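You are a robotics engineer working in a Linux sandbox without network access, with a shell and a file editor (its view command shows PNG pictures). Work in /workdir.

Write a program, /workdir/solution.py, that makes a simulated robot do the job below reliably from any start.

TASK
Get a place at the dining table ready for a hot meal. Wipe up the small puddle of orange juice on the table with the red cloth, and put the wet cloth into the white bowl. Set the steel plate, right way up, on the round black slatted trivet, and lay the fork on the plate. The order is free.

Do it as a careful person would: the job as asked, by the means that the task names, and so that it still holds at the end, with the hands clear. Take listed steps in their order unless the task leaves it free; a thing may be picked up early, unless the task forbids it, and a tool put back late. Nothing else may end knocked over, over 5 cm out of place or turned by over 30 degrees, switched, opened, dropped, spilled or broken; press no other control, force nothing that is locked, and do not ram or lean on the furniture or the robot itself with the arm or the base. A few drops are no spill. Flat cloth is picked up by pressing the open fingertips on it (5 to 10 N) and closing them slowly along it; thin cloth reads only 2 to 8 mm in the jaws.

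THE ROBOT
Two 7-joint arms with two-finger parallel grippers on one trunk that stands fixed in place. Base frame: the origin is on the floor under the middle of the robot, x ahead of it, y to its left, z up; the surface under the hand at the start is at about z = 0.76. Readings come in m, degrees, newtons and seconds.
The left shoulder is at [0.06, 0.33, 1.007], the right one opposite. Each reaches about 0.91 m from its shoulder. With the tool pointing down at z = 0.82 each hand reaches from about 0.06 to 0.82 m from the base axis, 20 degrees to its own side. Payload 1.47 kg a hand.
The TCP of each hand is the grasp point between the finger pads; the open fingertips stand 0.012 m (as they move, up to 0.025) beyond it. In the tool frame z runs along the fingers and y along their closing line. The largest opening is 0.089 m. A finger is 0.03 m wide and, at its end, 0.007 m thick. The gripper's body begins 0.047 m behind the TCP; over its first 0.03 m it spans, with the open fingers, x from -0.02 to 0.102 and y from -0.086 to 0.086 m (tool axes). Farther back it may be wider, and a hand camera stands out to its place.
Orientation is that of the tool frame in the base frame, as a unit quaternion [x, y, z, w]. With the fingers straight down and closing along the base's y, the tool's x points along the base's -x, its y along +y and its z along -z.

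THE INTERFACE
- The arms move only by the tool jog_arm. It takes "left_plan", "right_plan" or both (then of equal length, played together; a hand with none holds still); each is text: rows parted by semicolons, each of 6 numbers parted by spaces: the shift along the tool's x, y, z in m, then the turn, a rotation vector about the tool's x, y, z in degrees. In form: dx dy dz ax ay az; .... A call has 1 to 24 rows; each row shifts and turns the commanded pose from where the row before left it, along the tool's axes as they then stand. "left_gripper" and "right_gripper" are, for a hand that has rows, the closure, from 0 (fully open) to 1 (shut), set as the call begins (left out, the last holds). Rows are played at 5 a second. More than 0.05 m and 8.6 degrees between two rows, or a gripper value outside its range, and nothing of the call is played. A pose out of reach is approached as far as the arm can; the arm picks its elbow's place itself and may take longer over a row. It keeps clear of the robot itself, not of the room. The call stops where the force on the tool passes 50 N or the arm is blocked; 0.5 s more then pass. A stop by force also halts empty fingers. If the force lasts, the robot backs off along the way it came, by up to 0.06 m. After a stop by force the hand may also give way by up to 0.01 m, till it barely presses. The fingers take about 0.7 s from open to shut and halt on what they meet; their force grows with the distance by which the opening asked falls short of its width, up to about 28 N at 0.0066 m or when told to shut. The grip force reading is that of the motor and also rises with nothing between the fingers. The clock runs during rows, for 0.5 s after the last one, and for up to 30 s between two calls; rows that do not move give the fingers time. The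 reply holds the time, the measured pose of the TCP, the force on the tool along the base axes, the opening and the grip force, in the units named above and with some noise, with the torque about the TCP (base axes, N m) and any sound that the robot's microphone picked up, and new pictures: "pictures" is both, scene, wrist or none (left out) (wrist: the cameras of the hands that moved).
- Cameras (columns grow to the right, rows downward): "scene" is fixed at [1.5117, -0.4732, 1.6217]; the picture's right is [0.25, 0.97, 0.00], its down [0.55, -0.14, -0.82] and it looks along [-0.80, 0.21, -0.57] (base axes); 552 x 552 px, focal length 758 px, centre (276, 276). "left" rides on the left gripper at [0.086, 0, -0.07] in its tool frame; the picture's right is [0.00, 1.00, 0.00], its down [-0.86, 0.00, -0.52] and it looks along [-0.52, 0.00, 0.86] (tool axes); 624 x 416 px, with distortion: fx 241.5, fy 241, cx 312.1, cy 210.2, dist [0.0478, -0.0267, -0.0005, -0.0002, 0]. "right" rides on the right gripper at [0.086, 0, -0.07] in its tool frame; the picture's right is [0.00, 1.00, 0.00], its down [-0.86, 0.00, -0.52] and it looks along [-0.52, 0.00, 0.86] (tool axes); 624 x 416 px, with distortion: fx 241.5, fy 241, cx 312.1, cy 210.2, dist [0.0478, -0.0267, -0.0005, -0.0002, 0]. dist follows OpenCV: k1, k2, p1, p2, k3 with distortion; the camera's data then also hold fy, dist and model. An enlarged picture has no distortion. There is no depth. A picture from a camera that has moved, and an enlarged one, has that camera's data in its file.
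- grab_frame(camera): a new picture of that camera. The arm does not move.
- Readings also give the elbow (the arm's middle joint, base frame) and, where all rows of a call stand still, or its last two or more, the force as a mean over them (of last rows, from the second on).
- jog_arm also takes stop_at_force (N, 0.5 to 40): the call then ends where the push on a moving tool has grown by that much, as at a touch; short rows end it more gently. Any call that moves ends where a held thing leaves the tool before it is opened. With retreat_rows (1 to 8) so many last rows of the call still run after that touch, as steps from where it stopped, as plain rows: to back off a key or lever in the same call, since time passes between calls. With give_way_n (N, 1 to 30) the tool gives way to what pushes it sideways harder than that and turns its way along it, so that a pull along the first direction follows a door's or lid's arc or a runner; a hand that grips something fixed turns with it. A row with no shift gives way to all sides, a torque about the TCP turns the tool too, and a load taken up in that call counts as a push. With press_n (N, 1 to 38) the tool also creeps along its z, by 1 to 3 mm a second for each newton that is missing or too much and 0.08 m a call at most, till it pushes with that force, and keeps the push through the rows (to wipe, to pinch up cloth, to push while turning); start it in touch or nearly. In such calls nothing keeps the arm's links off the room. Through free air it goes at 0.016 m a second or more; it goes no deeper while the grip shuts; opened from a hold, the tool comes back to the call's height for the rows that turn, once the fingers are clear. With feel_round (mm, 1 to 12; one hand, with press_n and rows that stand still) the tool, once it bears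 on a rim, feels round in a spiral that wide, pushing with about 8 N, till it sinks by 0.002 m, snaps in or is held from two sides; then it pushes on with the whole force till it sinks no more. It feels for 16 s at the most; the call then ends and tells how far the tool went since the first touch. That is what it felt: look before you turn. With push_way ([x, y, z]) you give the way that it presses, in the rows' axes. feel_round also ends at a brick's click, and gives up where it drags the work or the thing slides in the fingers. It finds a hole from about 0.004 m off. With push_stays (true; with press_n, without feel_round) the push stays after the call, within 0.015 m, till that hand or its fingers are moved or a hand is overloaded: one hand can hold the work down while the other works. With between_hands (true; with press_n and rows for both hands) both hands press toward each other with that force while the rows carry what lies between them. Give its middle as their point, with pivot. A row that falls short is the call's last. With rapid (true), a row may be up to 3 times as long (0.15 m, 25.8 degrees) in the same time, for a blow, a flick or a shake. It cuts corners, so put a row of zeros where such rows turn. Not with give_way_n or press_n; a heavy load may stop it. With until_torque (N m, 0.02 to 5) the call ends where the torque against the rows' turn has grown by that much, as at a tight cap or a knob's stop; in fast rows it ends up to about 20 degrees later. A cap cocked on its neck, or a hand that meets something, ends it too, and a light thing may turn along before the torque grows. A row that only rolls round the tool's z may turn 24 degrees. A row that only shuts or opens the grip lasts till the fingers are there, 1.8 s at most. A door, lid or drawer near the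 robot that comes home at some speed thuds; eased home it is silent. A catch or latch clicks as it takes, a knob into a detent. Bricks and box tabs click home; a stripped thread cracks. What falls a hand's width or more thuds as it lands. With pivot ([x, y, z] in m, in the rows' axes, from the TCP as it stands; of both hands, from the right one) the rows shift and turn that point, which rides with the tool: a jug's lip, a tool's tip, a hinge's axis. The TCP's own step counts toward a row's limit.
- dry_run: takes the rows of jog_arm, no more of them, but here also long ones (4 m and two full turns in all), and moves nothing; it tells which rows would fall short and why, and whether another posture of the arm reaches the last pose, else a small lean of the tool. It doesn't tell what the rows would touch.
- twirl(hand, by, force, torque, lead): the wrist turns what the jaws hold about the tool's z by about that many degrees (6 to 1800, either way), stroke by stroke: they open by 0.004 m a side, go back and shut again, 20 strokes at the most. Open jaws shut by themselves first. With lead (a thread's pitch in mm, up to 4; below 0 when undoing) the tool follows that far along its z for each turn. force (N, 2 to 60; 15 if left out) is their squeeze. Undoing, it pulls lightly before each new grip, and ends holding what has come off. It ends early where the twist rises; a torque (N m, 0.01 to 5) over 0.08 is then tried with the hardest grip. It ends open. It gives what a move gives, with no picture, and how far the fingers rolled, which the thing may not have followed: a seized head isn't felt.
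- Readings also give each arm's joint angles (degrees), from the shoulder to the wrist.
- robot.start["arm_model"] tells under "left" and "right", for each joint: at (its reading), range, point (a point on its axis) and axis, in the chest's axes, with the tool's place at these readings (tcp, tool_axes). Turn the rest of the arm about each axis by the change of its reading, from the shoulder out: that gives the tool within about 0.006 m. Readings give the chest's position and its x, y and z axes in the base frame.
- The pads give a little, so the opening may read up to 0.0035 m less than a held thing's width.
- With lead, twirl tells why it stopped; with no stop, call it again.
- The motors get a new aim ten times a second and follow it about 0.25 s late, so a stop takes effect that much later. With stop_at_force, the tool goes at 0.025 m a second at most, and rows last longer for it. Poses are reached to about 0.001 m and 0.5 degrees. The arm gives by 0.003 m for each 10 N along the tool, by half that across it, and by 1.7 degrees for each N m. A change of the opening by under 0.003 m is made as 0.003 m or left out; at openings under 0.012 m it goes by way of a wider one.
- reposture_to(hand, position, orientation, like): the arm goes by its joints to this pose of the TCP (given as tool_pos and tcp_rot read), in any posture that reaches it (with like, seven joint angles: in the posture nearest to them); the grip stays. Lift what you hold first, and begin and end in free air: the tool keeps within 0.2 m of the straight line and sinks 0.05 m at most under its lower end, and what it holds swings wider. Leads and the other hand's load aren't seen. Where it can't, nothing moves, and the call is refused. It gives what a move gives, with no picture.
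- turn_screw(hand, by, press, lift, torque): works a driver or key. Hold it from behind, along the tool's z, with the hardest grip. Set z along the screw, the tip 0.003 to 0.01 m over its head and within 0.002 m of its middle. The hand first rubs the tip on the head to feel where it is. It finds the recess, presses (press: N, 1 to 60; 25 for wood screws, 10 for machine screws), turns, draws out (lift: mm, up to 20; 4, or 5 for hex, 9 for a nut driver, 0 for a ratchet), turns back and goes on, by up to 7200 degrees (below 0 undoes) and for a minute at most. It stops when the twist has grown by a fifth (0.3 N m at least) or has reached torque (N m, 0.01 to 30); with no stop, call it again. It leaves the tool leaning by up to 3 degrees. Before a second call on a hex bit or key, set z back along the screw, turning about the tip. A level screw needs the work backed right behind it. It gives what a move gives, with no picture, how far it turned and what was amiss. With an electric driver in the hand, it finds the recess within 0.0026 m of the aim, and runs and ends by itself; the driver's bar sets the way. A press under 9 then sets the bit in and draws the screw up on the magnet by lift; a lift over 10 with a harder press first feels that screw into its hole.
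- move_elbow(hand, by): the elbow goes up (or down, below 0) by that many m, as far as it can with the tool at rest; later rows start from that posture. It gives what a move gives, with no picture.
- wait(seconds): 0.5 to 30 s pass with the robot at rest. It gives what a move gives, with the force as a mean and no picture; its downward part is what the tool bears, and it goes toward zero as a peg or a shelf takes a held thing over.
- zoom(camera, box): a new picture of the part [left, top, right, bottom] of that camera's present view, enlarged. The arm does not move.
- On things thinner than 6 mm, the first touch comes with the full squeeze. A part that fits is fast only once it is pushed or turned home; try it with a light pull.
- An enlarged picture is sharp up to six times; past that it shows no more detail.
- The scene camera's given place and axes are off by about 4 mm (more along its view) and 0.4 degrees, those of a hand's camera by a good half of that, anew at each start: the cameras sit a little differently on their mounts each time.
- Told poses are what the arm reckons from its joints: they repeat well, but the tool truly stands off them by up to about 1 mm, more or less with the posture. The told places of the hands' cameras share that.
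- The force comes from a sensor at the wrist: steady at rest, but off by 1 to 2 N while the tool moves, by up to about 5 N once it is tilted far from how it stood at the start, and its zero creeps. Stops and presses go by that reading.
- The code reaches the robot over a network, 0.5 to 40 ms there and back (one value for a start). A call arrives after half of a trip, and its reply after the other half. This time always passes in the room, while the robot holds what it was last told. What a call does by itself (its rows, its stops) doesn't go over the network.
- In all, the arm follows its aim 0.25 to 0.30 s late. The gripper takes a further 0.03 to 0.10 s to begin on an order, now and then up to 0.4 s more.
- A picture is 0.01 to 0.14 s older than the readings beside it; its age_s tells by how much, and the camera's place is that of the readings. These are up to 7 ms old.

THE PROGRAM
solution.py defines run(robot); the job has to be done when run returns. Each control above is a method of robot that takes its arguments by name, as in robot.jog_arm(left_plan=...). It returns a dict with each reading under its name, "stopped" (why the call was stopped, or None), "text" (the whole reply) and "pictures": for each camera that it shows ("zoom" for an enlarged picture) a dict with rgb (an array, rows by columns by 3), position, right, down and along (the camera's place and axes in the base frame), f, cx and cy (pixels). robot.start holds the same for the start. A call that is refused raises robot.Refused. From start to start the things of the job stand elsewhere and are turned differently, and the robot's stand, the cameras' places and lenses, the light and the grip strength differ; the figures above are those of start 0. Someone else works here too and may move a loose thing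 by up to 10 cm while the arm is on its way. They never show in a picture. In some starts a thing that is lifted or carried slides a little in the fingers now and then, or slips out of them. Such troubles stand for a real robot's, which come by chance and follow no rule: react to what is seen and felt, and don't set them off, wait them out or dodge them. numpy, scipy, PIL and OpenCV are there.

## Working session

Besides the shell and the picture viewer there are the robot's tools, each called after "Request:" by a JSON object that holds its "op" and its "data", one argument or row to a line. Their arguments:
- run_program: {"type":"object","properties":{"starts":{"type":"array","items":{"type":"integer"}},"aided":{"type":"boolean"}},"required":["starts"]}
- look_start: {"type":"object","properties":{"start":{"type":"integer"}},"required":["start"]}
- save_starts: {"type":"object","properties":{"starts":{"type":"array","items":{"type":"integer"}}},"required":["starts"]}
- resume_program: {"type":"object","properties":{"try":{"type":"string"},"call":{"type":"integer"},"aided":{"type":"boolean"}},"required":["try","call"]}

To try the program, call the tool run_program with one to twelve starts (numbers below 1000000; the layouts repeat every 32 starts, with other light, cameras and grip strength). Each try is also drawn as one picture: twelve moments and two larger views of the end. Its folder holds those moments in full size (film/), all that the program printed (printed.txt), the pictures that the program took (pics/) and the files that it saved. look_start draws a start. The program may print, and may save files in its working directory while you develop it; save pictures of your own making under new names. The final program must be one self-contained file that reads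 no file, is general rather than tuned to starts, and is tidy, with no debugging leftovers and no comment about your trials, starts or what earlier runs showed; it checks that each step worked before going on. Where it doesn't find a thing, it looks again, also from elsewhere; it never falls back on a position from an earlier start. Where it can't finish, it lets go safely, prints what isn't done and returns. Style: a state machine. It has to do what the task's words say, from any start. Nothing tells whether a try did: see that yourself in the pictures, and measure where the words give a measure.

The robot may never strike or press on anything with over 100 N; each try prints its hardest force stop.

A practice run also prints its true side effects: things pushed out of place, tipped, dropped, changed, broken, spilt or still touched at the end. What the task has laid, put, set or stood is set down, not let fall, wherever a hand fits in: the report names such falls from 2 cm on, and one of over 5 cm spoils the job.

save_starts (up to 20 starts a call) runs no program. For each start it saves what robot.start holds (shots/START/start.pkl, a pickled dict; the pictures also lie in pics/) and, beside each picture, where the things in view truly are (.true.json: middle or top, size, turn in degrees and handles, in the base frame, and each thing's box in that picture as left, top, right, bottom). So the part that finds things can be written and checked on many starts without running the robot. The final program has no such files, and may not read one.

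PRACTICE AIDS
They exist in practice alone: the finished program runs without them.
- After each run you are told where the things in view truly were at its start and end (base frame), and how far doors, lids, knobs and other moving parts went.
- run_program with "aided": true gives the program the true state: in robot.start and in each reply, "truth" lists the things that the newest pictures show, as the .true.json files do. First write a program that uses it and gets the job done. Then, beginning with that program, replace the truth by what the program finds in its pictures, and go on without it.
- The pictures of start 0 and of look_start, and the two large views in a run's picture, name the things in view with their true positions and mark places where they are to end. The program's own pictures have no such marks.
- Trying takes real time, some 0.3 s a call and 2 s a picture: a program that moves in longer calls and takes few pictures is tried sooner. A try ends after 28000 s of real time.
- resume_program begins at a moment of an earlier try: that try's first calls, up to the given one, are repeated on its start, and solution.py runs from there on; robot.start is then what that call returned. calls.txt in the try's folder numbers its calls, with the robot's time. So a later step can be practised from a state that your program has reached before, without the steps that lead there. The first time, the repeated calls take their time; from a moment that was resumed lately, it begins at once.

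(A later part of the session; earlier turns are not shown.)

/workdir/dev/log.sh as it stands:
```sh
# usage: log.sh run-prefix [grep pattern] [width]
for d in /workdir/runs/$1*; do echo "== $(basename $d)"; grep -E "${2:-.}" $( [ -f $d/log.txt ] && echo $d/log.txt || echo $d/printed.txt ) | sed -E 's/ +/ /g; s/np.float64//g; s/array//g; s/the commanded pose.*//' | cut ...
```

```bash
cd /workdir && cat src/h_job.py src/z_debug.py
```

```text
# ---------------------------------------------------------------- the state machine

MOST_TRIES = 8


class Job:
    """Each state is a method that returns the next one.

    survey -> take_plate -> set_plate -> survey
    survey -> take_fork -> lay_fork -> survey
    survey -> take_cloth -> wipe -> stow_cloth -> survey
    survey -> finish; a step that fails leads through let_go back to survey.
    """

    def __init__(self, robot):
        self.rig = Rig(robot)
        self.scene = Scene(self.rig)
        self.tries = Counter()
        self.hand = None        # the hand at work
        self.hold = None        # how it holds its load, or None

    def run(self):
        state = self.survey
        while state is not None:
            print(f"{self.rig.readings['time']:6.1f} s  {state.__name__}")
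            try:
                state = state()
            except StepFailed as failure:
                print(f"{'':10}{failure}")
                self.tries["failures"] += 1
                state = self.let_go

    def goals(self):
        """Each goal: its words, whether it holds, what it needs, and its first state."""
        s = self.scene
        return (("the plate is not on the trivet", s.plate_on_trivet, (s.plate, s.trivet), self.take_plate),
                ("the fork is not on the plate", s.fork_on_plate, (s.plate, s.fork), self.take_fork),
                ("the puddle is not wiped up", s.table_dry, (s.cloth, s.puddle), self.take_cloth),
                ("the cloth is not in the bowl", s.cloth_in_bowl, (s.cloth, s.bowl), self.take_cloth))

    def survey(self):
        if self.tries["failures"] > 4 * MOST_TRIES:
            return self.finish
        self.scene.survey()
        report(self)
        for words, holds, needs, state in self.goals():
            if not holds and all(n is not None for n in needs) and self.tries[words] < MOST_TRIES:
                self.tries[words] += 1
                return state
        return self.finish

    def finish(self):
        with suppress(StepFailed):
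            self.rig.park()
        undone = [words for words, holds, _, _ in self.goals() if not holds]
        print("Not done: " + "; ".join(undone) + "." if undone else "The place is ready.")

    def let_go(self):
        """Set down whatever is held, and draw the hand back."""
        hand = self.hand
        if isinstance(self.hold, ForkHold):
            self.scene.fork_hint = at(hand.pose[0], TABLE)
        if hand is not None:
            with suppress(StepFailed):
                if self.hold is not None and hand.opening > EMPTY_GRIP:
                    hand.feel(self.way_down(), force=8)
            with suppress(StepFailed):
                hand.grip(max(hand.opening + 0.012, 0.02))
                hand.shift(-0.05 * hand.pose[1][:, 2], step=0.015)
        self.hand = self.hold = None
        return self.survey

    def way_down(self):
        """The pose that would rest the hand's load on the table right below it."""
        if isinstance(self.hold, RimHold):
            centre = at(self.held_plate(), TABLE + PLATE.height)
            return rim_pose(centre, self.hold, PICK_SLOPE, RIM_GRIP)
        p, R = self.hand.pose
        return at(p, TABLE + 0.02), R

    def check_grip(self, name, widest):
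        if not EMPTY_GRIP < self.hand.opening < widest:
            raise StepFailed(f"the {name} is not in the grip ({self.hand.opening:.4f} m)")

    # ------------------------------------------------------------ plate

    def take_plate(self):
        scene, hold = self.scene, plan_plate(self.scene)
        hand = self.hand = hold.hand
        planned = scene.plate
        debug("hold", hand.side, hold[1:])
        hand.travel(*plate_approach(scene, hold)[0], opening=RIM_OPENING)
        scene.find_plate(self.rig.look_all(), near=planned)
        debug("plate", scene.plate, scene.trivet)
        if scene.plate is None or gap(scene.plate, planned) > 0.015:
            raise StepFailed("the plate is no longer where it was")
        hover, beside, astride = plate_approach(scene, hold)
        if hand.feel(hover, beside, force=6):
            raise StepFailed("something is in the way beside the plate")
        hand.feel(astride, force=6)
        debug("astride", hand)
        p, R = hand.pose
        hand.go((p - 0.004 * UP, R), opening=0.014, step=0.002)
        hand.grip(0.0)
        debug("shut", hand)
        self.check_grip("plate", 0.022)
        self.hold = hold
        hand.go(rim_pose(at(scene.plate, plate_carry_height(scene)), hold, CARRY_SLOPE, RIM_GRIP), step=0.008)
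        debug("lifted", hand)
        self.check_grip("plate", 0.016)
        return self.set_plate

    def held_plate(self):
        """Where the plate's centre should be, going by the pose of the hand."""
        return self.hand.pose[0] - rim_pose(np.zeros(3), self.hold, CARRY_SLOPE, RIM_GRIP)[0]

    def watch_plate(self):
        """Look at the held plate and the trivet: the plate's centre, its slip, and its droop."""
        scene, hand, hold = self.scene, self.hand, self.hold
        self.check_grip("plate", 0.016)
        centre, views = self.held_plate(), self.rig.look_all()
        seen, tilt, score = fit_held_plate(views, centre, heading(hold.azimuth))
        if score < 0.3:
            raise StepFailed("the plate does not sit in the grip as it should")
        found = scene.find_trivet(views, seen, near=scene.trivet)
        debug("held", centre, seen, tilt, score, found, scene.trivet, hand)
        droop = (PLATE.radius + PLATE_FOOT) * np.sin(np.radians(tilt))
        return centre, at(seen - centre, 0.0), droop

    def set_plate(self):
        """Carry the plate over in short legs, looking before each, and set it down."""
        scene, hand = self.scene, self.hand
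        for _ in range(6):
            centre, slip, droop = self.watch_plate()
            scene.plate = at(centre + slip, TABLE + PLATE.height)
            centre[2] = plate_carry_height(scene) + max(0.0, droop - 0.02)
            obstacles, start = scene.obstacles("plate", "trivet"), self.hold

            def delivery(hold, target=scene.trivet):
                return plate_delivery(centre, target - turn(UP, hold.azimuth - start.azimuth) @ slip, hold)

            end = choose(plate_turns(start), lambda hold: risk(
                hand, delivery(hold), obstacles, RIM_GRIP, hand.joints)[0], "the trivet")
            distance = gap(scene.plate, scene.trivet)
            part = 1 - 0.2 / distance if distance > 0.26 else 1.0
            self.hold = start._replace(azimuth=start.azimuth + part * (end.azimuth - start.azimuth))
            hand.go(rim_pose(centre, start, CARRY_SLOPE, RIM_GRIP),
                    delivery(self.hold, scene.plate + part * (scene.trivet - scene.plate))[0], step=0.02)
            if distance < 0.02:
                break
        self.check_grip("plate", 0.016)
        if not hand.feel(moved(delivery(end)[1], -0.003 * UP), force=12):
            raise StepFailed("the plate has not met the trivet")
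        debug("down", delivery(end)[1][0], hand)
        p, R = hand.pose
        upper = R[:, 1] * np.sign(R[2, 1])
        hand.go((p + 0.003 * upper, R), opening=0.021, step=0.001)
        self.hold = None
        debug("open", hand)
        hand.shift(-0.045 * R[:, 2], step=0.01)
        return self.survey

    # ------------------------------------------------------------ fork

    def take_fork(self):
        scene = self.scene
        scene.inspect_fork()
        if scene.fork is None:
            raise StepFailed("the fork is no longer where it was")
        hand, hold = plan_fork(scene)
        self.hand, fork = hand, scene.fork
        debug("fork", fork, hand.side, hold)
        grasp = fork_grasp(fork, hold)
        hand.travel(*moved(grasp, 0.07 * UP), opening=FORK_OPENING)
        seen, score = fit_fork(self.rig.look(hand.side), [fork.centre], fork.angle, scene.plate,
                               roll=fork.roll)
        debug("hover", seen, score)
        if score < 0.25 or gap(seen.centre, fork.centre) > 0.025:
            raise StepFailed("the fork is no longer where it was")
        hand.go(moved(grasp, 0.025 * UP))
        hand.feel(moved(grasp, -0.012 * UP), force=3)
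        debug("touch", grasp[0], hand)
        hand.shift(0.002 * UP, opening=0.018)
        hand.feel(moved(grasp, -0.012 * UP), force=3, step=0.002)
        hand.shift(0.002 * UP)
        hand.grip(0.0)
        debug("shut", hand)
        self.check_grip("fork", 0.018)
        self.hold = ForkHold(fork, hand.pose)
        hand.go(*[carrying(self.hold.grasp, fork, f) for f in fork_lift(scene, fork)], step=0.02)
        debug("lifted", hand)
        self.check_grip("fork", 0.018)
        return self.lay_fork

    def lay_fork(self):
        """Bring the fork over the plate, see that the plate is still there, and lay it down."""
        scene, hand, (fork, grasp) = self.scene, self.hand, self.hold

        def delivery(by):
            return [carrying(grasp, fork, f) for f in fork_delivery(scene, fork, by)]

        for _ in range(3):
            obstacles, planned = scene.obstacles("fork", "plate", "trivet"), scene.plate
            over, laid = delivery(choose(fork_turns(), lambda by: risk(
                hand, delivery(by), obstacles, 0.02, hand.joints)[0], "the plate"))
            hand.go(over, step=0.025)
            self.check_grip("fork", 0.018)
            scene.find_plate(self.rig.look_all(), near=planned)
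            debug("plate", planned, scene.plate)
            if scene.plate is None:
                raise StepFailed("the plate is no longer where it was")
            if gap(scene.plate, planned) < 0.012:
                break
        hand.feel(moved(laid, 0.015 * UP), moved(laid, -0.02 * UP), force=3)
        debug("laid", laid[0], hand)
        hand.grip(0.022)
        scene.fork_hint, self.hold = scene.plate, None
        hand.shift(0.05 * UP, step=0.015)
        return self.survey

    # ------------------------------------------------------------ cloth

    def take_cloth(self):
        scene = self.scene
        places = [scene.cloth.centre] + [p for p in (scene.bowl,) if p is not None]
        hand = self.hand = min(self.rig.hands.values(),
                               key=lambda h: max(gap(h.model.shoulder, p) for p in places))
        view = self.rig.look_closely(at(scene.cloth.centre, TABLE), 0.36)
        found = view and find_cloth(view, Grid.around(scene.cloth.centre, 0.3, 0.003))
        debug("cloth", scene.cloth.centre, found and (found[0].centre, found[0].area, found[1]))
        if found and found[1] > 0.7:
            scene.cloth = found[0]
        grasp = plan_cloth(scene, hand)
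        hand.travel(*moved(grasp, 0.1 * UP), opening=CLOTH_OPENING)
        rgb, seen = self.rig.look(hand.side).from_above(scene.grid, TABLE + 0.012)
        still = share(is_red(rgb), seen & scene.grid.shrink(scene.grid.mask(scene.cloth.points), 0.01))
        debug("still", still)
        if still < 0.75 and not scene.cloth_at_bowl:
            raise StepFailed("the cloth is no longer where it was")
        hand.go(moved(grasp, 0.045 * UP))
        hand.feel(moved(grasp, -0.012 * UP), force=5)
        debug("touch", grasp[0], hand)
        hand.shift(0.003 * UP)
        for opening in (0.05, 0.03, 0.015, 0.0):
            hand.grip(opening, rows=1)
            debug("shut", hand)
        self.check_grip("cloth", 0.04)
        hang = self.hold = 0.05 + np.linalg.norm(scene.cloth.points - grasp[0][:2], axis=1).max()
        p, R = hand.pose
        hand.go((p + 0.1 * UP, R), (p + hang * UP - 0.05 * hand.outward(p), R), step=0.025)
        debug("lifted", hang, hand)
        self.check_grip("cloth", 0.04)
        return self.stow_cloth if scene.table_dry or scene.puddle is None else self.wipe

    def wipe(self):
        scene, hand, hang = self.scene, self.hand, self.hold
        for _ in range(4):
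            above, first, *strokes = plan_wipe(scene, hand, hang)
            hand.go(above, moved(first, 0.05 * UP))
            self.check_grip("cloth", 0.04)
            hand.feel(moved(first, -0.005 * UP), force=3)
            debug("touch", first[0], hand)
            height = hand.pose[0][2]
            hand.go(*[(at(p, height), R) for p, R in strokes], step=0.02, press_n=4,
                    push_way=(first[1].T @ -UP).tolist())
            debug("wiped", hand)
            hand.shift(hang * UP)
            self.check_grip("cloth", 0.04)
            if scene.bowl is not None:
                hand.go(plan_stow(scene, hand, hang)[0])
            scene.check_spill(self.rig.look_all())
            debug("dry", scene.table_dry, scene.puddle.centre, scene.puddle.area)
            if scene.table_dry:
                break
        return self.stow_cloth

    def stow_cloth(self):
        scene, hand, hang = self.scene, self.hand, self.hold
        if scene.bowl is None:
            raise StepFailed("there is no bowl for the cloth")
        above, planned = plan_stow(scene, hand, hang)[0], scene.bowl
        for back in (0.0, 0.08):
            hand.go(moved(above, -back * hand.outward(planned)))
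            scene.find_bowl(self.rig.look_all(), near=planned)
            debug("bowl", scene.bowl)
            if scene.bowl is not None:
                break
        else:
            raise StepFailed("the bowl is no longer where it was")
        above, down = plan_stow(scene, hand, hang)
        hand.go(above, moved(down, 0.04 * UP), step=0.02)
        self.check_grip("cloth", 0.04)
        hand.feel(down, force=3)
        debug("down", down[0], hand)
        hand.grip(0.05)
        self.hold = None
        hand.shift(0.12 * UP, step=0.02)
        return self.survey


def run(robot):
    Job(robot).run()


_LOG=open('log.txt','w')
_print=print
def print(*a,**k):
    _print(*a,**k)
    if 'file' not in k: _print(*a,file=_LOG,flush=True)

def debug(*items):
    out=[]
    for i in items:
        if isinstance(i,Hand): out.append(f"{np.round(i.pose[0],4)} w{i.opening:.4f} F{np.round(i.reading('ft_force'),1)} g{i.reading('finger_force')} m{i.model.margin(i.joints):.0f} q{np.degrees(i.joints[:3]).round()}")
        elif isinstance(i,float): out.append(f"{i:.4f}")
        else: out.append(str(i))
    print("   .",*out,file=_LOG,flush=True)
np.set_printoptions(precision=3,suppress=True)

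def report(job):
    s=job.scene
    debug('plate',s.plate,'trivet',s.trivet,'bowl',s.bowl,'fork',s.fork and (s.fork.centre,round(s.fork.angle)),'cloth',s.cloth and (s.cloth.centre,round(s.cloth.area,4)),'puddle',s.puddle and (s.puddle.centre,round(s.puddle.area,5)),'dry',s.table_dry,'in',s.cloth_in_bowl)


import pickle
_BALLS=[]
_view=Rig.view
def _logged_view(self,picture,camera):
    v=_view(self,picture,camera); _BALLS.append((camera,v.balls)); pickle.dump(_BALLS,open('balls.pkl','wb')); return v
Rig.view=_logged_view
```

```bash
cd /workdir && cat src/f_scene.py src/d_fork.py
```

```text
# ---------------------------------------------------------------- what is known of the table

SEARCH_SPOTS = ((0.60, -0.15), (0.60, 0.12), (0.58, -0.45), (0.84, -0.20), (0.80, 0.10),
                (0.38, -0.15))


class Obstacles:
    """Upright shapes on the table, each as its height and a map of distances to it."""

    def __init__(self, grid, shapes):
        self.grid = grid
        self.maps = [(height, ndimage.distance_transform_edt(~mask) * grid.cell)
                     for mask, height in shapes if mask.any()]

    def distances(self, points):
        cells = tuple(self.grid.cells(points).T)
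        return [(height, distance[cells]) for height, distance in self.maps]

    def clearance(self, balls):
        return min(((np.hypot(beside, np.maximum(0, balls[:, 2] - TABLE - height))
                     - balls[:, 3]).min() for height, beside in self.distances(balls)), default=1.0)

    def tallest(self, start, end, radius):
        """The height of the tallest shape within `radius` of a straight way."""
        way = np.linspace(start[:2], end[:2], 20)
        return max((h for h, beside in self.distances(way) if beside.min() < radius), default=0.0)


class Scene:
    """Where the things are.  Round things are given by the centre of their rim."""

    def __init__(self, rig):
        self.rig = rig
        self.grid = Grid(*WORK_AREA, 0.005)
        self.plate = self.trivet = self.bowl = self.fork = self.cloth = self.puddle = None
        self.plate_slope = np.zeros(2)
        self.fork_hint = self.spill = None
        self.table_dry = self.cloth_in_bowl = False
        self.top = self.clutter = None

    @property
    def plate_on_trivet(self):
        return (self.plate is not None and self.trivet is not None
                and gap(self.plate, self.trivet) < (0.035 if self.fork_on_plate else 0.02))

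    @property
    def fork_on_plate(self):
        return (self.plate is not None and self.fork is not None
                and gap(self.fork.centre, self.plate) < 0.05)

    @property
    def cloth_at_bowl(self):
        return (self.bowl is not None and self.cloth is not None
                and gap(self.cloth.centre, self.bowl) < 0.15)

    def survey(self):
        """Find everything anew, looking from more places while something is missing."""
        self.rig.park()
        views = self.rig.look_all()
        self.check_spill(views)
        self.fork = None
        self.take_in(views, views)
        if self.fork is None and self.fork_hint is not None:
            self.inspect_fork()
        for spot in SEARCH_SPOTS:
            things = self.plate, self.trivet, self.bowl, self.fork, self.cloth, self.spill
            if all(thing is not None for thing in things):
                break
            view = self.rig.look_closely(at(spot, TABLE), 0.35)
            if view is not None:
                views.append(view)
                self.take_in(views, [view])
        self.map_table(views)
        self.check_bowl()

    def take_in(self, views, fresh):
        """Update the places from the views; only the fresh ones can be enlarged."""
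        self.find_plate(views)
        self.find_bowl(views)
        grid = Grid(*WORK_AREA, 0.003)
        cloths = filter(None, (find_cloth(view, grid) for view in views))
        self.cloth = max(cloths, key=lambda c: c[1] ** 2 * c[0].area, default=[None])[0]
        if self.spill is None:
            self.spill = self.puddle = find_puddle(views)
        if self.fork is None:
            self.spot_fork(fresh)

    def find_plate(self, views, near=None):
        """Find the plate and the trivet, which may lie partly or wholly under it."""
        rough, score = max((find_round(views, PLATE, lift, near=near) for lift in (0, TRIVET.height)),
                           key=lambda found: found[1])
        if score < 0.3:
            self.plate = None
            return
        debug("rough plate", rough, score)
        trivet_seen = self.find_trivet(views, rough)
        if not trivet_seen and near is None and self.trivet is not None:
            self.trivet = self.trivet if gap(self.trivet, rough) < 0.05 else None
        self.plate, self.plate_slope = self.resting_place(rough)
        self.plate = fit_rim(views, self.plate, circle(PLATE.radius, self.plate_slope))

    def find_trivet(self, views, plate, near=None):
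        views = [view.past(plate, PLATE.radius + 0.01) for view in views]
        rough, score = find_round(views, TRIVET, near=near)
        debug('rough trivet', rough, score)
        if score < 0.33:
            return False
        self.trivet = fit_rim(views, rough, circle(TRIVET.radius))
        return True

    def find_bowl(self, views, near=None):
        others = [(centre, thing.radius) for centre, thing in ((self.plate, PLATE), (self.trivet, TRIVET))
                  if centre is not None]
        rough, score = find_round(views, BOWL, others=others, near=near)
        debug("rough bowl", rough, score)
        self.bowl = fit_rim(views, rough, circle(BOWL.radius)) if score > 0.25 else None

    def resting_place(self, plate):
        """The centre and slope of the plate's rim: on the table, the trivet, or both."""
        apart = np.inf if self.trivet is None else gap(plate, self.trivet)
        if apart < TRIVET.radius:
            return at(plate, TABLE + TRIVET.height + PLATE.height), np.zeros(2)
        if apart > TRIVET.radius + PLATE_FOOT:
            return at(plate, TABLE + PLATE.height), np.zeros(2)
        slope = TRIVET.height / (apart - TRIVET.radius + PLATE_FOOT)
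        return (at(plate, TABLE + PLATE.height + slope * PLATE_FOOT),
                slope * unit(self.trivet[:2] - plate[:2]))

    def spot_fork(self, views):
        """Enlarge the fork's last place, then whatever looks like cutlery, till tines show."""
        def places():
            if self.fork_hint is not None:
                yield from ((view, self.fork_hint, 0.1) for view in views)
            for view in views:
                yield from ((view, stick, 0.025) for stick in find_sticks(view))

        self.fork = None
        for view, place, reach in places():
            if view.sees(place + circle(0.08)).mean() > 0.7:
                close = self.rig.zoom(view, place, 0.11 + reach)
                self.fork = find_fork(close, place, reach, self.plate)
                if self.fork is not None:
                    self.fork_hint = self.fork.centre
                    return

    def inspect_fork(self):
        """Look from close above at the fork's last place, where it may also lie on its side."""
        view = self.rig.look_closely(self.fork_hint, 0.27)
        if view is None:
            return
        self.spot_fork([view])
        for place in [] if self.fork else [*find_sticks(view), self.plate]:
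            if place is not None and gap(place, self.fork_hint) < 0.12:
                self.fork = self.fork or find_fork_on_side(view, place, self.plate)

    def check_spill(self, views):
        """Look for juice, enlarged, in those fresh views in which the puddle's place is bare."""
        if self.spill is None:
            return
        place = at(self.spill.centre, TABLE)
        grid = Grid.around(place, 0.15, 0.0015)
        spot, clear = grid.grow(grid.mask(self.spill.points), 0.01), []
        for view in views:
            rgb, seen = view.from_above(grid, TABLE)
            bare = share(seen & (rgb.mean(axis=-1) > 0.5) & ~is_red(rgb), spot)
            debug("bare", view.camera, bare)
            if bare > 0.9:
                clear.append(self.rig.zoom(view, place, 0.15))
        left = [patch for view in clear for patch in find_juice(view, grid, 0.00005)
                if gap(patch.centre, place) < 0.1]
        if clear:
            self.table_dry = not left
            self.puddle = max(left, key=lambda patch: patch.area, default=self.puddle)

    def check_bowl(self):
        """If the cloth is at the bowl, look from above whether it is all inside."""
        self.cloth_in_bowl = False
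        view = self.rig.look_closely(self.bowl, 0.28) if self.cloth_at_bowl else None
        if view is not None:
            grid = Grid.around(self.bowl, 0.2, 0.002)
            rgb, seen = view.from_above(grid, self.bowl[2])
            red = grid.grow(grid.shrink(is_red(rgb) & seen, 0.003), 0.003)
            self.cloth_in_bowl = share(grid.distance(self.bowl) < BOWL.radius + 0.012, red) > 0.9

    def shapes(self):
        """The known things by name: where each stands, and how tall it is."""
        grid, shapes = self.grid, {}
        for thing, centre in (PLATE, self.plate), (TRIVET, self.trivet), (BOWL, self.bowl):
            if centre is not None:
                shapes[thing.name] = grid.distance(centre) < thing.radius, centre[2] - TABLE
        if self.fork is not None:
            line = np.linspace(-0.09, 0.09, 40)[:, None] * heading(self.fork.angle)
            shapes["fork"] = grid.grow(grid.mask(self.fork.centre + line), 0.01), 0.022
        if self.cloth is not None:
            shapes["cloth"] = grid.mask(self.cloth.points), 0.04
        return shapes

    def map_table(self, views):
        """Outline the table top, and mark what else stands on it."""
        grid = self.grid
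        flat = [view.from_above(grid, TABLE) for view in views]
        bare = sum(seen & is_table(rgb) for rgb, seen in flat)
        looks = sum(seen for _, seen in flat)
        top = max(patches((bare > 0) & (2 * bare >= looks), grid, 0.0), key=np.sum)
        hull = cv2.convexHull(cv2.findNonZero(top.astype(np.uint8)))
        self.top = cv2.fillConvexPoly(np.zeros(grid.shape, np.uint8), hull, 1) > 0
        clutter = grid.shrink(self.top, 0.01) & (looks > 0) & (bare == 0)
        known = [mask for mask, _ in self.shapes().values()]
        for mask in known + ([] if self.spill is None else [grid.mask(self.spill.points)]):
            clutter &= ~grid.grow(mask, 0.03)
        self.clutter = grid.grow(grid.shrink(clutter, 0.005), 0.005)

    def obstacles(self, *left_out):
        """What a hand has to avoid; a chair is taken to stand at the edge by the trivet."""
        shapes = {**self.shapes(), "clutter": (self.clutter, 0.06)}
        if self.trivet is not None:
            off_table = ~self.grid.grow(self.top, 0.02)
            shapes["chair"] = off_table & (self.grid.distance(self.trivet) < 0.27), 0.25
        return Obstacles(self.grid, [s for name, s in shapes.items() if name not in left_out])


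# ---------------------------------------------------------------- finding the fork

# The point under its middle, where its tines point, how far they point upward, and how far
# it is rolled onto its side.
Fork = namedtuple("Fork", "centre angle pitch roll")


def find_sticks(view):
    """The centres of straight, narrow things on the bare table about as long as the fork."""
    fine, grid = Grid(*WORK_AREA, 0.0015), Grid(*WORK_AREA, 0.003)
    rgb, seen = view.from_above(fine, TABLE + 0.006)
    ground = cv2.medianBlur(np.clip(rgb * 180, 0, 255).astype(np.uint8), 37) / 180.0
    contrast = np.abs(rgb - ground).max(axis=-1) / (ground.mean(axis=-1) + 0.05)
    usable = seen & is_table(ground)
    odd = usable * np.clip((contrast - 0.04) / 0.10, 0, 1)
    odd, usable = (cv2.resize(m.astype(np.float32), grid.shape[::-1], interpolation=cv2.INTER_AREA)
                   for m in (odd, usable))
    clutter = np.maximum(odd, 0.5 * (1 - usable))
    x, y = (np.indices((91, 91)) - 45) * grid.cell
    score = np.zeros(grid.shape)
    for c, s, _ in map(heading, range(0, 180, 5)):
        along, across = np.abs(c * x + s * y), np.abs(c * y - s * x)
        body = (along < FORK_HALF) * np.clip((0.0065 - across) / 0.003, 0, 1)
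        halo = (along < 0.125) & (across < 0.030) & ((across > 0.018) | (along > 0.105))
        score = np.maximum(score, summed(odd, body / body.sum())
                           - summed(clutter, halo / halo.sum()))
    found = []
    while score.max() > 0.35 and len(found) < 3:
        found.append(at(grid.place(np.unravel_index(np.argmax(score), grid.shape)), TABLE))
        score[grid.distance(found[-1]) < 0.1] = 0
    return found


def fork_bend(along):
    """How far the fork's face stands above the level that it lies on."""
    return np.interp(along, (-FORK_HALF, 0.015, 0.045, 0.065, FORK_HALF),
                     (0.004, 0.009, 0.003, 0.006, 0.020))


def fork_rest(poses, plate):
    """The height and slope at which forks (x, y, angle) come to rest on the table and plate."""
    along = np.linspace(-FORK_HALF, FORK_HALF, 20)
    flat = np.full(len(poses), TABLE), np.zeros(len(poses))
    if plate is None:
        return flat
    middles = (poses[:, :2] - plate[:2]) @ (1, 1j)
    radii = np.abs(middles[:, None] + along * np.exp(1j * np.radians(poses[:, 2:])))
    dish = plate[2] - np.interp(radii, (PLATE_FOOT, 0.097), (0.023, 0.0))
    props = np.where(radii < PLATE.radius, dish, TABLE) - fork_bend(along) + 0.004
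    slopes = (props[:, 10:, None] - props[:, None, :10]) / (along[10:, None] - along[:10])
    heights = (props[:, None, :10] - slopes * along[:10]).reshape(len(poses), -1)
    bearing_pair = np.arange(len(poses)), heights.argmax(axis=1)
    propped = heights[bearing_pair], slopes.reshape(len(poses), -1)[bearing_pair]
    return np.where(radii.min(axis=1) < PLATE.radius - 0.015, propped, flat)


def fork_outlines(poses, plate, roll):
    """The outlines of resting forks (x, y, angle) that are rolled this far onto their side."""
    along = np.r_[np.linspace(FORK_HALF, 0.004 - FORK_HALF, 24), -FORK_HALF]
    width = np.interp(along, (-FORK_HALF, -0.092, -0.04, 0.012, 0.020, 0.040),
                      (0.002, 0.0055, 0.0045, 0.0025, 0.004, 0.011))
    along, across = np.r_[along, along[::-1]], np.r_[width, -width[::-1]]
    section = (across + 1j * (fork_bend(along) - 0.008)) * np.exp(1j * np.radians(roll))
    height, slope = fork_rest(poses, plate)
    side = (along + 1j * (0.008 + section.imag)) * np.exp(1j * np.arctan(slope))[:, None]
    top = (side.real + 1j * section.real) * np.exp(1j * np.radians(poses[:, 2:]))
    return np.column_stack([poses[:, :2], height])[:, None] + np.dstack([top.real, top.imag, side.imag])


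def find_tines(view, near, reach):
    """The places near a point where evenly spaced tines show best, each with their direction."""
    grid = Grid.around(near, reach, 0.0005)
    rgb, seen = view.from_above(grid, near[2])
    level, middle, found = np.log(rgb.mean(axis=-1) + 0.1), (grid.shape[0] / 2,) * 2, []
    for angle in range(0, 180, 6):
        back = cv2.getRotationMatrix2D(middle, angle - 90, 1.0)
        flags = cv2.INTER_LINEAR | cv2.WARP_INVERSE_MAP
        image, usable = (cv2.warpAffine(m, back, grid.shape, flags=flags)
                         for m in (level, seen.astype(np.float32)))
        image = (cv2.GaussianBlur(image, (0, 0), 1.5, sigmaY=1.2)
                 - cv2.GaussianBlur(image, (0, 0), 1.5, sigmaY=5))
        image *= usable / np.sqrt(cv2.blur(image ** 2, (1, 14)) + 0.03 ** 2)
        clarity = np.zeros_like(image)
        for pitch in (13, 14, 15):
            before, after = np.roll(image, pitch, axis=0), np.roll(image, -pitch, axis=0)
            alike = np.minimum(cv2.blur(image * before, (1, 2 * pitch)),
                               cv2.blur(after * before, (1, 2 * pitch)))
            clarity = np.maximum(clarity, cv2.blur(alike, (40, 1)))
        _, best, _, pixel = cv2.minMaxLoc(clarity)
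        found.append((best, at(grid.place((back @ (*pixel, 1))[::-1]), near[2]), angle))
    peaks = []
    for clarity, place, angle in sorted(found, key=lambda peak: -peak[0]):
        if clarity > 0.4 and all(gap(place, other) > 0.03 for other, _ in peaks):
            peaks.append((place, angle))
    return peaks[:3]


def fit_fork(view, places, angle, plate, spread=(0.02, 0.02, 10), roll=0):
    """The fork that fits best within `spread` of these places and this angle, and its score."""
    trials = np.vstack([scattered(np.r_[p[:2], angle], np.array(spread), 3000) for p in places])
    pose, score = fit_outline([view], lambda poses: fork_outlines(poses, plate, roll),
                              trials, np.array([0.002, 0.002, 1.0]))
    (height,), (slope,) = fork_rest(pose[None], plate)
    seen = view.sees(fork_outlines(pose[None], plate, roll)).mean()
    return (Fork(at(pose, height), pose[2], np.degrees(np.arctan(slope)), roll),
            score * min(1.0, seen / 0.7))


def find_fork(view, near, reach, plate):
    """The fork within `reach` of a point in an enlarged view, told by its tines; or None."""
    by_plate = plate is not None and gap(near, plate) < PLATE.radius + FORK_HALF + reach
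    levels = TABLE + np.array((0.01, 0.035, 0.06) if by_plate else (0.01,))
    for place, angle in find_tines(view, at(near, levels.mean()), reach + FORK_HALF):
        ray = place - view.position
        tines = place + np.outer(levels - place[2], ray / ray[2])
        fork, score = max((fit_fork(view, tines - 0.072 * heading(way), way, plate)
                           for way in (angle, angle + 180)), key=lambda fit: fit[1])
        debug("fit", view.camera, fork.centre, fork.angle, fork.pitch, score, 1)
        if score > 0.38:
            return fork
    return None


def find_fork_on_side(view, near, plate):
    """A fork on its side, where its tines hide each other, right at a point; or None."""
    fork, score = max((fit_fork(view, [near] * 6, 0.0, plate, (0.03, 0.03, 180), roll)
                       for roll in (95, -95)), key=lambda fit: fit[1])
    debug("on side", view.camera, fork.centre, fork.angle, fork.pitch, score)
    return fork if score > 0.4 else None
```

```bash
cd /workdir && ls runs | tail -12; sh dev/log.sh 018_start241 . 230
```

```text
017_start208
017_start209
017_start210
017_start211
018_start212
018_start213
018_start214
018_start215
018_start216
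018_start217
018_start241
018_start243
== 018_start241
 0.0 s survey
 . rough plate [ 0.393 -0.083 0.786] 0.6667
 . rough trivet [0.369 0.223 0.777] 0.6522
 . rough bowl [ 0.648 -0.239 0.827] 0.6445
 . fit left [0.805 0.171 0.76 ] 142.9789 0.0000 0.5697 1
 . plate [ 0.394 -0.083 0.786] trivet [0.368 0.221 0.777] bowl [ 0.644 -0.241 0.827] fork (([0.805, 0.171, 0.76 ]), 143) cloth (([ 0.9 , -0.086]), 0.0284) puddle (([0.706, 0.032]), 0.0031) dry False in False
 7.2 s take_plate
 . hold right (276, 1)
 . rough plate [ 0.394 -0.083 0.786] 0.6855
 . rough trivet [0.369 0.223 0.777] 0.5112
 . plate [ 0.394 -0.082 0.786] [0.368 0.222 0.777]
 . astride [ 0.404 -0.183 0.795] w0.0297 F[1.9 1. 0.7] g0.2 m38 q[-5. 14. 2.]
 . shut [ 0.404 -0.183 0.792] w0.0132 F[0.3 1.3 3.6] g27.9 m39 q[-5. 15. 2.]
 . lifted [ 0.406 -0.193 0.835] w0.0060 F[ 2.5 1.9 -0.2] g27.6 m45 q[-15. 24. 0.]
 25.5 s set_plate
 . rough trivet [0.368 0.222 0.777] 0.5995
 . held [ 0.395 -0.081 0.835] [ 0.396 -0.086 0.833] -4.1805 0.6323 True [0.37 0.222 0.777] [ 0.406 -0.193 0.835] w0.0060 F[ 2.5 1.9 -0.2] g27.6 m45 q[-15. 24. 0.]
 . rough trivet [0.367 0.222 0.777] 0.5239
 . held [0.385 0.027 0.836] [0.385 0.022 0.834] -5.2955 0.6693 True [0.369 0.22 0.777] [ 0.397 -0.085 0.835] w0.0060 F[ 2.2 1.7 -0.4] g27.2 m41 q[-6. 23. 9.]
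 . rough trivet [0.369 0.217 0.777] 0.3241
 . held [0.368 0.226 0.836] [0.369 0.222 0.833] -4.1189 0.7084 False [0.369 0.22 0.777] [0.38 0.114 0.836] w0.0060 F[ 2.4 1.6 -0.6] g27.1 m51 q[12. 30. 24.]
 the plate has not met the trivet
 34.7 s let_go
 39.5 s survey
 . bare right 1.0000
 . bare left 1.0000
 . bare scene 1.0000
 . rough plate [0.369 0.223 0.803] 0.6632
 . rough trivet [0.192 0.373 0.777] 0.1768
 . rough bowl [ 0.648 -0.239 0.827] 0.6467
 . fit left [0.804 0.172 0.76 ] 143.2236 0.0000 0.5457 1
 . plate [0.371 0.22 0.803] trivet [0.369 0.22 0.777] bowl [ 0.646 -0.238 0.827] fork (([0.804, 0.172, 0.76 ]), 143) cloth (([ 0.9 , -0.086]), 0.0283) puddle (([0.707, 0.028]), 0.00334) dry False in False
 44.2 s take_fork
 . fit left [0.809 0.166 0.76 ] 145.3870 0.0000 0.5006 1
 . fork Fork(centre=([0.809, 0.166, 0.76 ]), angle=(145.38698766169546), pitch=(0.0), roll=0) left (-0.008, 34, -7, -1)
 . hover Fork(centre=([0.807, 0.168, 0.76 ]), angle=(144.49362790192293), pitch=(0.0), roll=0) 0.5414
 . touch [0.803 0.167 0.79 ] [0.803 0.168 0.792] w0.0351 F[0.2 0.2 0.1] g0.0 m54 q[ 2. 53. 13.]
 . shut [0.803 0.168 0.793] w0.0072 F[ 0.3 0.1 -0.5] g27.8 m54 q[ 2. 53. 13.]
 . lifted [0.596 0.193 0.857] w0.0072 F[ 0.4 0.1 -0.8] g28.2 m43 q[-20. 16. 33.]
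 66.9 s lay_fork
 the left arm was stopped in row 3 (left hand): the arm was blocked (upper arm on something outside); 
 68.0 s let_go
 74.6 s survey
 . bare right 1.0000
 . bare left 1.0000
 . bare scene 1.0000
 . rough plate [0.369 0.223 0.803] 0.6662
 . rough trivet [0.192 0.367 0.777] 0.1864
 . rough bowl [ 0.645 -0.239 0.827] 0.6524
 . fit right [0.581 0.194 0.76 ] 136.6526 0.0000 0.5176 1
 . plate [0.37 0.218 0.803] trivet [0.369 0.22 0.777] bowl [ 0.644 -0.241 0.827] fork (([0.581, 0.194, 0.76 ]), 137) cloth (([ 0.9 , -0.086]), 0.0283) puddle (([0.706, 0.028]), 0.00335) dry False in False
 78.5 s take_fork
 . fit left [0.593 0.191 0.76 ] 144.4593 0.0000 0.4569 1
 . fork Fork(centre=([0.593, 0.191, 0.76 ]), angle=(144.4592844461904), pitch=(0.0), roll=0) right (-0.008, 12, -13, -1)
 . hover Fork(centre=([0.584, 0.195, 0.76 ]), angle=(137.9236510128063), pitch=(0.0), roll=0) 0.6437
 . touch [0.592 0.185 0.791] [0.592 0.186 0.791] w0.0357 F[0.3 0.7 0.7] g0.0 m36 q[49. 57. -5.]
 . shut [0.592 0.187 0.796] w0.0000 F[0.1 0.4 0.9] g22.7 m36 q[50. 56. -5.]
 the fork is not in the grip (0.0000 m)
 105.9 s let_go
 108.7 s survey
 . bare right 1.0000
 . bare left 1.0000
 . bare scene 1.0000
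 . rough plate [0.369 0.223 0.803] 0.6675
 . rough trivet [0.192 0.367 0.777] 0.1942
 . rough bowl [ 0.648 -0.239 0.827] 0.6465
 . fit right [0.588 0.205 0.76 ] 149.7056 0.0000 0.6342 1
 . plate [0.37 0.219 0.803] trivet [0.369 0.22 0.777] bowl [ 0.644 -0.239 0.827] fork (([0.588, 0.205, 0.76 ]), 150) cloth (([ 0.9 , -0.086]), 0.0283) puddle (([0.707, 0.028]), 0.00334) dry False in False
 115.3 s take_fork
 . fit left [0.598 0.203 0.76 ] 157.7477 0.0000 0.4192 1
 . fork Fork(centre=([0.598, 0.203, 0.76 ]), angle=(157.74771085943334), pitch=(0.0), roll=0) right (-0.008, 12, -13, -1)
 . hover Fork(centre=([0.59 , 0.204, 0.76 ]), angle=(152.0675963528108), pitch=(0.0), roll=0) 0.6766
 . touch [0.598 0.197 0.791] [0.598 0.197 0.791] w0.0348 F[0.4 1. 0.5] g0.1 m34 q[48. 59. -4.]
 . shut [0.599 0.198 0.795] w0.0000 F[0.5 0.4 1.7] g22.9 m34 q[48. 58. -4.]
 the fork is not in the grip (0.0000 m)
 142.1 s let_go
 145.0 s survey
 . bare right 1.0000
 . bare left 1.0000
 . bare scene 1.0000
 . rough plate [0.369 0.223 0.803] 0.6629
 . rough trivet [0.192 0.367 0.777] 0.1949
 . rough bowl [ 0.648 -0.236 0.827] 0.6443
 . fit right [0.596 0.224 0.76 ] 161.8296 0.0000 0.6172 1
 . plate [0.37 0.219 0.803] trivet [0.369 0.22 0.777] bowl [ 0.644 -0.24 0.827] fork (([0.596, 0.224, 0.76 ]), 162) cloth (([ 0.9 , -0.086]), 0.0283) puddle (([0.707, 0.028]), 0.00335) dry False in False
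 151.9 s take_fork
 . fit left [0.596 0.221 0.76 ] 166.7734 0.0000 0.5484 1
 . fork Fork(centre=([0.596, 0.221, 0.76 ]), angle=(166.7734090842975), pitch=(0.0), roll=0) right (-0.008, 12, -13, -1)
 . hover Fork(centre=([0.6 , 0.222, 0.76 ]), angle=(165.08766145518385), pitch=(0.0), roll=0) 0.6504
 . touch [0.598 0.215 0.791] [0.598 0.215 0.791] w0.0348 F[0.5 0.5 0.7] g0.4 m28 q[48. 62. -3.]
 . shut [0.598 0.215 0.792] w0.0072 F[0.5 1.1 0.1] g28.3 m28 q[48. 62. -3.]
 the right arm was stopped in row 3 (right hand): the held thing left the tool; 
 181.6 s let_go
 184.3 s survey
 . bare right 1.0000
 . bare left 1.0000
 . bare scene 1.0000
 . rough plate [0.369 0.223 0.803] 0.6660
 . rough trivet [0.192 0.367 0.777] 0.1920
 . rough bowl [ 0.645 -0.239 0.827] 0.6553
 . fit right [0.596 0.227 0.76 ] 164.8666 0.0000 0.6221 1
 . plate [0.37 0.219 0.803] trivet [0.369 0.22 0.777] bowl [ 0.644 -0.24 0.827] fork (([0.596, 0.227, 0.76 ]), 165) cloth (([ 0.9 , -0.086]), 0.0283) puddle (([0.707, 0.028]), 0.00334) dry False in False
 191.8 s take_fork
 . fit left [0.597 0.224 0.76 ] 169.5752 0.0000 0.5561 1
 . fork Fork(centre=([0.597, 0.224, 0.76 ]), angle=(169.5751546658248), pitch=(0.0), roll=0) right (-0.008, 12, -13, -1)
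 . hover Fork(centre=([0.599, 0.225, 0.76 ]), angle=(168.13996320588546), pitch=(0.0), roll=0) 0.6227
 . touch [0.599 0.219 0.791] [0.6 0.219 0.791] w0.0348 F[0.4 0.5 0.7] g0.2 m26 q[48. 63. -3.]
 . shut [0.599 0.219 0.792] w0.0072 F[0.8 1. 0.3] g28.3 m27 q[48. 62. -3.]
 the right arm was stopped in row 3 (right hand): the held thing left the tool; 
 220.6 s let_go
 223.3 s survey
 . bare right 1.0000
 . bare left 1.0000
 . bare scene 1.0000
 . rough plate [0.369 0.223 0.803] 0.6600
 . rough trivet [0.192 0.367 0.777] 0.1888
 . rough bowl [ 0.648 -0.239 0.827] 0.6431
 . fit right [0.596 0.233 0.76 ] 173.8748 0.0000 0.5852 1
 . plate [0.371 0.219 0.803] trivet [0.369 0.22 0.777] bowl [ 0.644 -0.24 0.827] fork (([0.596, 0.233, 0.76 ]), 174) cloth (([ 0.9 , -0.086]), 0.0283) puddle (([0.707, 0.028]), 0.00335) dry False in False
 229.6 s take_fork
 . fit left [0.596 0.233 0.76 ] 177.2568 0.0000 0.5193 1
 . fork Fork(centre=([0.596, 0.233, 0.76 ]), angle=(177.25682528724457), pitch=(0.0), roll=0) right (-0.008, 12, -13, -1)
 . hover Fork(centre=([0.601, 0.233, 0.76 ]), angle=(176.80851958237795), pitch=(0.0), roll=0) 0.6291
 . touch [0.599 0.227 0.791] [0.599 0.227 0.791] w0.0348 F[0.6 1.1 0.7] g0.1 m23 q[46. 64. 1.]
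 . shut [0.599 0.227 0.792] w0.0072 F[ 0.2 1.2 -0.1] g27.8 m23 q[46. 64. 0.]
 the right arm was stopped in row 3 (right hand): the held thing left the tool; 
 258.6 s let_go
 261.3 s survey
 . bare right 1.0000
 . bare left 1.0000
 . bare scene 1.0000
 . rough plate [0.369 0.223 0.803] 0.6599
 . rough trivet [0.192 0.37 0.777] 0.1870
 . rough bowl [ 0.648 -0.239 0.827] 0.6497
 . fit left [0.599 0.24 0.76 ] 178.6895 0.0000 0.5702 1
 . plate [0.371 0.22 0.803] trivet [0.369 0.22 0.777] bowl [ 0.645 -0.239 0.827] fork (([0.599, 0.24 , 0.76 ]), 179) cloth (([ 0.9 , -0.086]), 0.0284) puddle (([0.707, 0.028]), 0.00335) dry False in False
 269.1 s take_fork
 . fit left [0.597 0.239 0.76 ] 178.1086 0.0000 0.5213 1
 . fork Fork(centre=([0.597, 0.239, 0.76 ]), angle=(178.10858529395884), pitch=(0.0), roll=0) right (-0.008, 24, -13, -1)
 . hover Fork(centre=([0.599, 0.24 , 0.76 ]), angle=(178.1603877883725), pitch=(0.0), roll=0) 0.6693
 . touch [0.595 0.234 0.792] [0.595 0.234 0.793] w0.0348 F[0.7 1.2 1.2] g0.0 m37 q[53. 59. -7.]
 . shut [0.595 0.234 0.793] w0.0069 F[0.4 1.3 0. ] g27.8 m36 q[53. 59. -7.]
 . lifted [0.601 0.235 0.856] w0.0069 F[ 0.4 0.8 -0.6] g27.4 m34 q[52. 55. -6.]
 300.4 s lay_fork
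 . rough plate [0.371 0.223 0.803] 0.5826
 . rough trivet [ 1.002 -0.521 0.777] 0.2400
 . plate [0.371 0.22 0.803] [0.373 0.218 0.803]
 . laid [0.377 0.225 0.819] [0.376 0.226 0.823] w0.0069 F[0.7 1.3 0.5] g27.2 m72 q[11. 46. 49.]
 309.3 s survey
 . bare right 1.0000
 . bare left 1.0000
 . bare scene 1.0000
 . rough plate [0.369 0.223 0.803] 0.6562
 . rough trivet [0.189 0.376 0.777] 0.1910
 . rough bowl [ 0.648 -0.239 0.827] 0.6520
 . fit right [0.369 0.244 0.789] 271.2844 -9.6995 0.5843 1
 . plate [0.37 0.218 0.803] trivet [0.369 0.22 0.777] bowl [ 0.644 -0.239 0.827] fork (([0.369, 0.244, 0.789]), 271) cloth (([ 0.9 , -0.086]), 0.0283) puddle (([0.707, 0.028]), 0.00335) dry False in False
 314.4 s take_cloth
 . cloth [ 0.9 -0.086] (([ 0.902, -0.09 ]), 0.027783000000000002, 1.0)
 . still 1.0000
 . touch [ 0.865 -0.103 0.782] [ 0.864 -0.103 0.787] w0.0699 F[0.7 1.1 1.5] g0.4 m21 q[16. 72. -0.]
 . shut [ 0.865 -0.103 0.79 ] w0.0501 F[0.9 0.8 1.9] g0.8 m20 q[16. 71. 0.]
 . shut [ 0.865 -0.103 0.791] w0.0279 F[1.1 1.5 3. ] g0.6 m21 q[16. 71. 0.]
 . shut [ 0.865 -0.103 0.792] w0.0165 F[0.8 0.8 3.1] g6.2 m20 q[16. 71. -0.]
 . shut [ 0.865 -0.103 0.792] w0.0117 F[-0.2 0.3 4.5] g28.0 m20 q[16. 72. 0.]
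 . lifted 0.2051 [ 0.816 -0.117 0.993] w0.0117 F[ 0.9 0.9 -0.4] g27.6 m40 q[16. 41. 0.]
 334.1 s wipe
 . touch [ 0.731 -0.035 0.792] [ 0.732 -0.035 0.799] w0.0111 F[0. 1.1 1.9] g26.6 m51 q[20. 50. 4.]
 . wiped [ 0.73 -0.032 0.796] w0.0111 F[-0.9 1.2 3.8] g26.9 m51 q[20. 50. 5.]
 . bare right 1.0000
 . bare left 1.0000
 . bare scene 1.0000
 . dry True [0.707 0.028] 0.0033
 351.5 s stow_cloth
 . rough bowl [ 0.647 -0.239 0.827] 0.5867
 . bowl [ 0.649 -0.24 0.827]
 . down [ 0.649 -0.24 0.821] [ 0.649 -0.239 0.822] w0.0111 F[-0.1 0.3 1.7] g26.8 m67 q[ 9. 33. 0.]
 360.9 s survey
 . bare right 1.0000
 . bare left 1.0000
 . bare scene 1.0000
 . rough plate [0.369 0.22 0.803] 0.6608
 . rough trivet [0.192 0.367 0.777] 0.1904
 . rough bowl [ 0.654 -0.245 0.827] 0.7731
 . fit right [0.369 0.244 0.789] 271.1259 -9.6995 0.5741 1
 . plate [0.37 0.217 0.803] trivet [0.369 0.22 0.777] bowl [ 0.647 -0.239 0.827] fork (([0.369, 0.244, 0.789]), 271) cloth (([ 0.627, -0.269]), 0.0125) puddle (([0.707, 0.028]), 0.00335) dry True in True
 370.5 s finish
The place is ready.
```

```bash
cd /workdir && ls runs/018_start241 runs/018_start241/film; ls runs/018_start241/pics | grep png | tr '\n' ' '; cut -c1-220 runs/018_start241/calls.txt | sed -n 38,110p
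```

```text
runs/018_start241:
balls.pkl
calls.txt
film
film.png
log.txt
pics
printed.txt
solution.py

runs/018_start241/film:
00_0s.png
01_26s.png
02_38s.png
03_68s.png
04_96s.png
05_115s.png
06_164s.png
07_192s.png
08_258s.png
09_332s.png
10_352s.png
11_375s.png
000_left.png 000_right.png 000_scene.png 006_right.png 007_left.png 008_scene.png 009_zoom.png 010_zoom.png 011_zoom.png 012_zoom.png 016_right.png 017_left.png 018_scene.png 026_right.png 027_left.png 028_scene.png 030_right.png 031_left.png 032_scene.png 034_right.png 035_left.png 036_scene.png 047_right.png 048_left.png 049_scene.png 050_zoom.png 051_zoom.png 052_zoom.png 053_zoom.png 057_left.png 058_zoom.png 060_left.png 080_right.png 081_left.png 082_scene.png 083_zoom.png 084_zoom.png 085_zoom.png 086_zoom.png 090_left.png 091_zoom.png 099_right.png 114_right.png 115_left.png 116_scene.png 117_zoom.png 118_zoom.png 119_zoom.png 120_zoom.png 123_left.png 124_zoom.png 132_right.png 146_right.png 147_left.png 148_scene.png 149_zoom.png 150_zoom.png 151_zoom.png 152_zoom.png 155_left.png 156_zoom.png 164_right.png 179_right.png 180_left.png 181_scene.png 182_zoom.png 183_zoom.png 184_zoom.png 185_zoom.png 188_left.png 189_zoom.png 196_right.png 211_right.png 212_left.png 213_scene.png 214_zoom.png 215_zoom.png 216_zoom.png 217_zoom.png 220_left.png 221_zoom.png 228_right.png 242_right.png 243_left.png 244_scene.png 245_zoom.png 246_zoom.png 247_zoom.png 248_zoom.png 249_zoom.png 252_left.png 253_zoom.png 260_right.png 270_right.png 271_left.png 272_scene.png 279_right.png 280_left.png 281_scene.png 282_zoom.png 283_zoom.png 284_zoom.png 285_zoom.png 288_right.png 290_right.png 307_right.png 308_left.png 309_scene.png 310_zoom.png 311_zoom.png 312_zoom.png 314_right.png 315_left.png 316_scene.png 324_right.png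 325_left.png 326_scene.png 327_zoom.png 328_zoom.png 329_zoom.png 330_zoom.png 333_right.png 38 41.6 s jog_arm
39 43.5 s reposture_to
40 44.2 s jog_arm
41 44.2 s grab_frame
42 44.2 s grab_frame
43 44.3 s grab_frame
44 44.3 s zoom
45 44.3 s zoom
46 44.4 s zoom
47 45.0 s zoom
48 48.8 s reposture_to
49 51.0 s jog_arm
50 51.0 s grab_frame
51 51.0 s zoom
52 55.6 s jog_arm
53 55.6 s grab_frame
54 56.8 s jog_arm
55 58.7 s jog_arm
56 60.0 s jog_arm
57 61.2 s jog_arm
58 62.0 s jog_arm
59 63.3 s jog_arm
60 66.9 s jog_arm
61 68.0 s jog_arm
62 71.7 s jog_arm
63 73.0 s jog_arm
64 74.6 s jog_arm
65 75.3 s jog_arm
66 77.8 s reposture_to
67 78.5 s jog_arm
68 78.5 s grab_frame
69 78.6 s grab_frame
70 78.6 s grab_frame
71 78.6 s zoom
72 78.7 s zoom
73 78.7 s zoom
74 79.4 s zoom
75 82.5 s reposture_to
76 83.8 s jog_arm
77 83.9 s grab_frame
78 83.9 s zoom
79 89.4 s jog_arm
80 91.5 s reposture_to
81 92.3 s jog_arm
82 96.1 s reposture_to
83 98.0 s jog_arm
84 98.0 s grab_frame
85 99.0 s jog_arm
86 101.0 s jog_arm
87 102.3 s jog_arm
88 103.6 s jog_arm
89 104.3 s jog_arm
90 105.9 s jog_arm
91 107.3 s jog_arm
92 108.7 s jog_arm
93 110.8 s jog_arm
94 114.6 s reposture_to
95 115.3 s jog_arm
96 115.4 s grab_frame
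97 115.4 s grab_frame
98 115.4 s grab_frame
99 115.5 s zoom
100 115.5 s zoom
101 115.5 s zoom
102 116.1 s zoom
103 119.1 s reposture_to
104 120.5 s jog_arm
105 120.5 s grab_frame
106 120.5 s zoom
107 125.8 s jog_arm
108 128.0 s reposture_to
109 128.7 s jog_arm
110 132.3 s reposture_to
```

```bash
cd /workdir && cat dev/mont.py; P=runs/018_start241; python3 dev/mont.py 3 0.8 $P/film/03_68s.png $P/pics/090_left.png $P/pics/091_zoom.png $P/pics/099_right.png $P/pics/164_right.png $P/film/07_192s.png; cat $P/printed.txt | head -60
```

```text
import sys, numpy as np
from PIL import Image, ImageDraw
def mont(files,out,cols=2,scale=1.0):
    ims=[Image.open(f).convert('RGB') if isinstance(f,str) else Image.fromarray(f) for f in files]
    ims=[i.resize((int(i.width*scale),int(i.height*scale)),Image.LANCZOS) for i in ims]
    W=max(i.width for i in ims); H=max(i.height for i in ims)
    M=Image.new('RGB',(W*cols,H*((len(ims)+cols-1)//cols)))
    for k,i in enumerate(ims):
        if isinstance(files[k],str): ImageDraw.Draw(i).text((2,2),files[k].split('/')[1][:16]+' '+files[k].split('/')[-1][:-4],fill=(0,255,0))
        M.paste(i,(k%cols*W,k//cols*H))
    M.save(out)
if __name__=='__main__':
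    mont(sys.argv[3:],'dev/m.png',int(sys.argv[1]),float(sys.argv[2]))
   0.0 s  survey
   7.2 s  take_plate
  25.5 s  set_plate
          the plate has not met the trivet
  34.7 s  let_go
  39.5 s  survey
  44.2 s  take_fork
  66.9 s  lay_fork
          the left arm was stopped in row 3 (left hand): the arm was blocked (upper arm on something outside); the commanded pose is now the measured one
  68.0 s  let_go
  74.6 s  survey
  78.5 s  take_fork
          the fork is not in the grip (0.0000 m)
 105.9 s  let_go
 108.7 s  survey
 115.3 s  take_fork
          the fork is not in the grip (0.0000 m)
 142.1 s  let_go
 145.0 s  survey
 151.9 s  take_fork
          the right arm was stopped in row 3 (right hand): the held thing left the tool; the commanded pose is now the measured one
 181.6 s  let_go
 184.3 s  survey
 191.8 s  take_fork
          the right arm was stopped in row 3 (right hand): the held thing left the tool; the commanded pose is now the measured one
 220.6 s  let_go
 223.3 s  survey
 229.6 s  take_fork
          the right arm was stopped in row 3 (right hand): the held thing left the tool; the commanded pose is now the measured one
 258.6 s  let_go
 261.3 s  survey
 269.1 s  take_fork
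 300.4 s  lay_fork
 309.3 s  survey
 314.4 s  take_cloth
 334.1 s  wipe
 351.5 s  stow_cloth
 360.9 s  survey
 370.5 s  finish
The place is ready.
```

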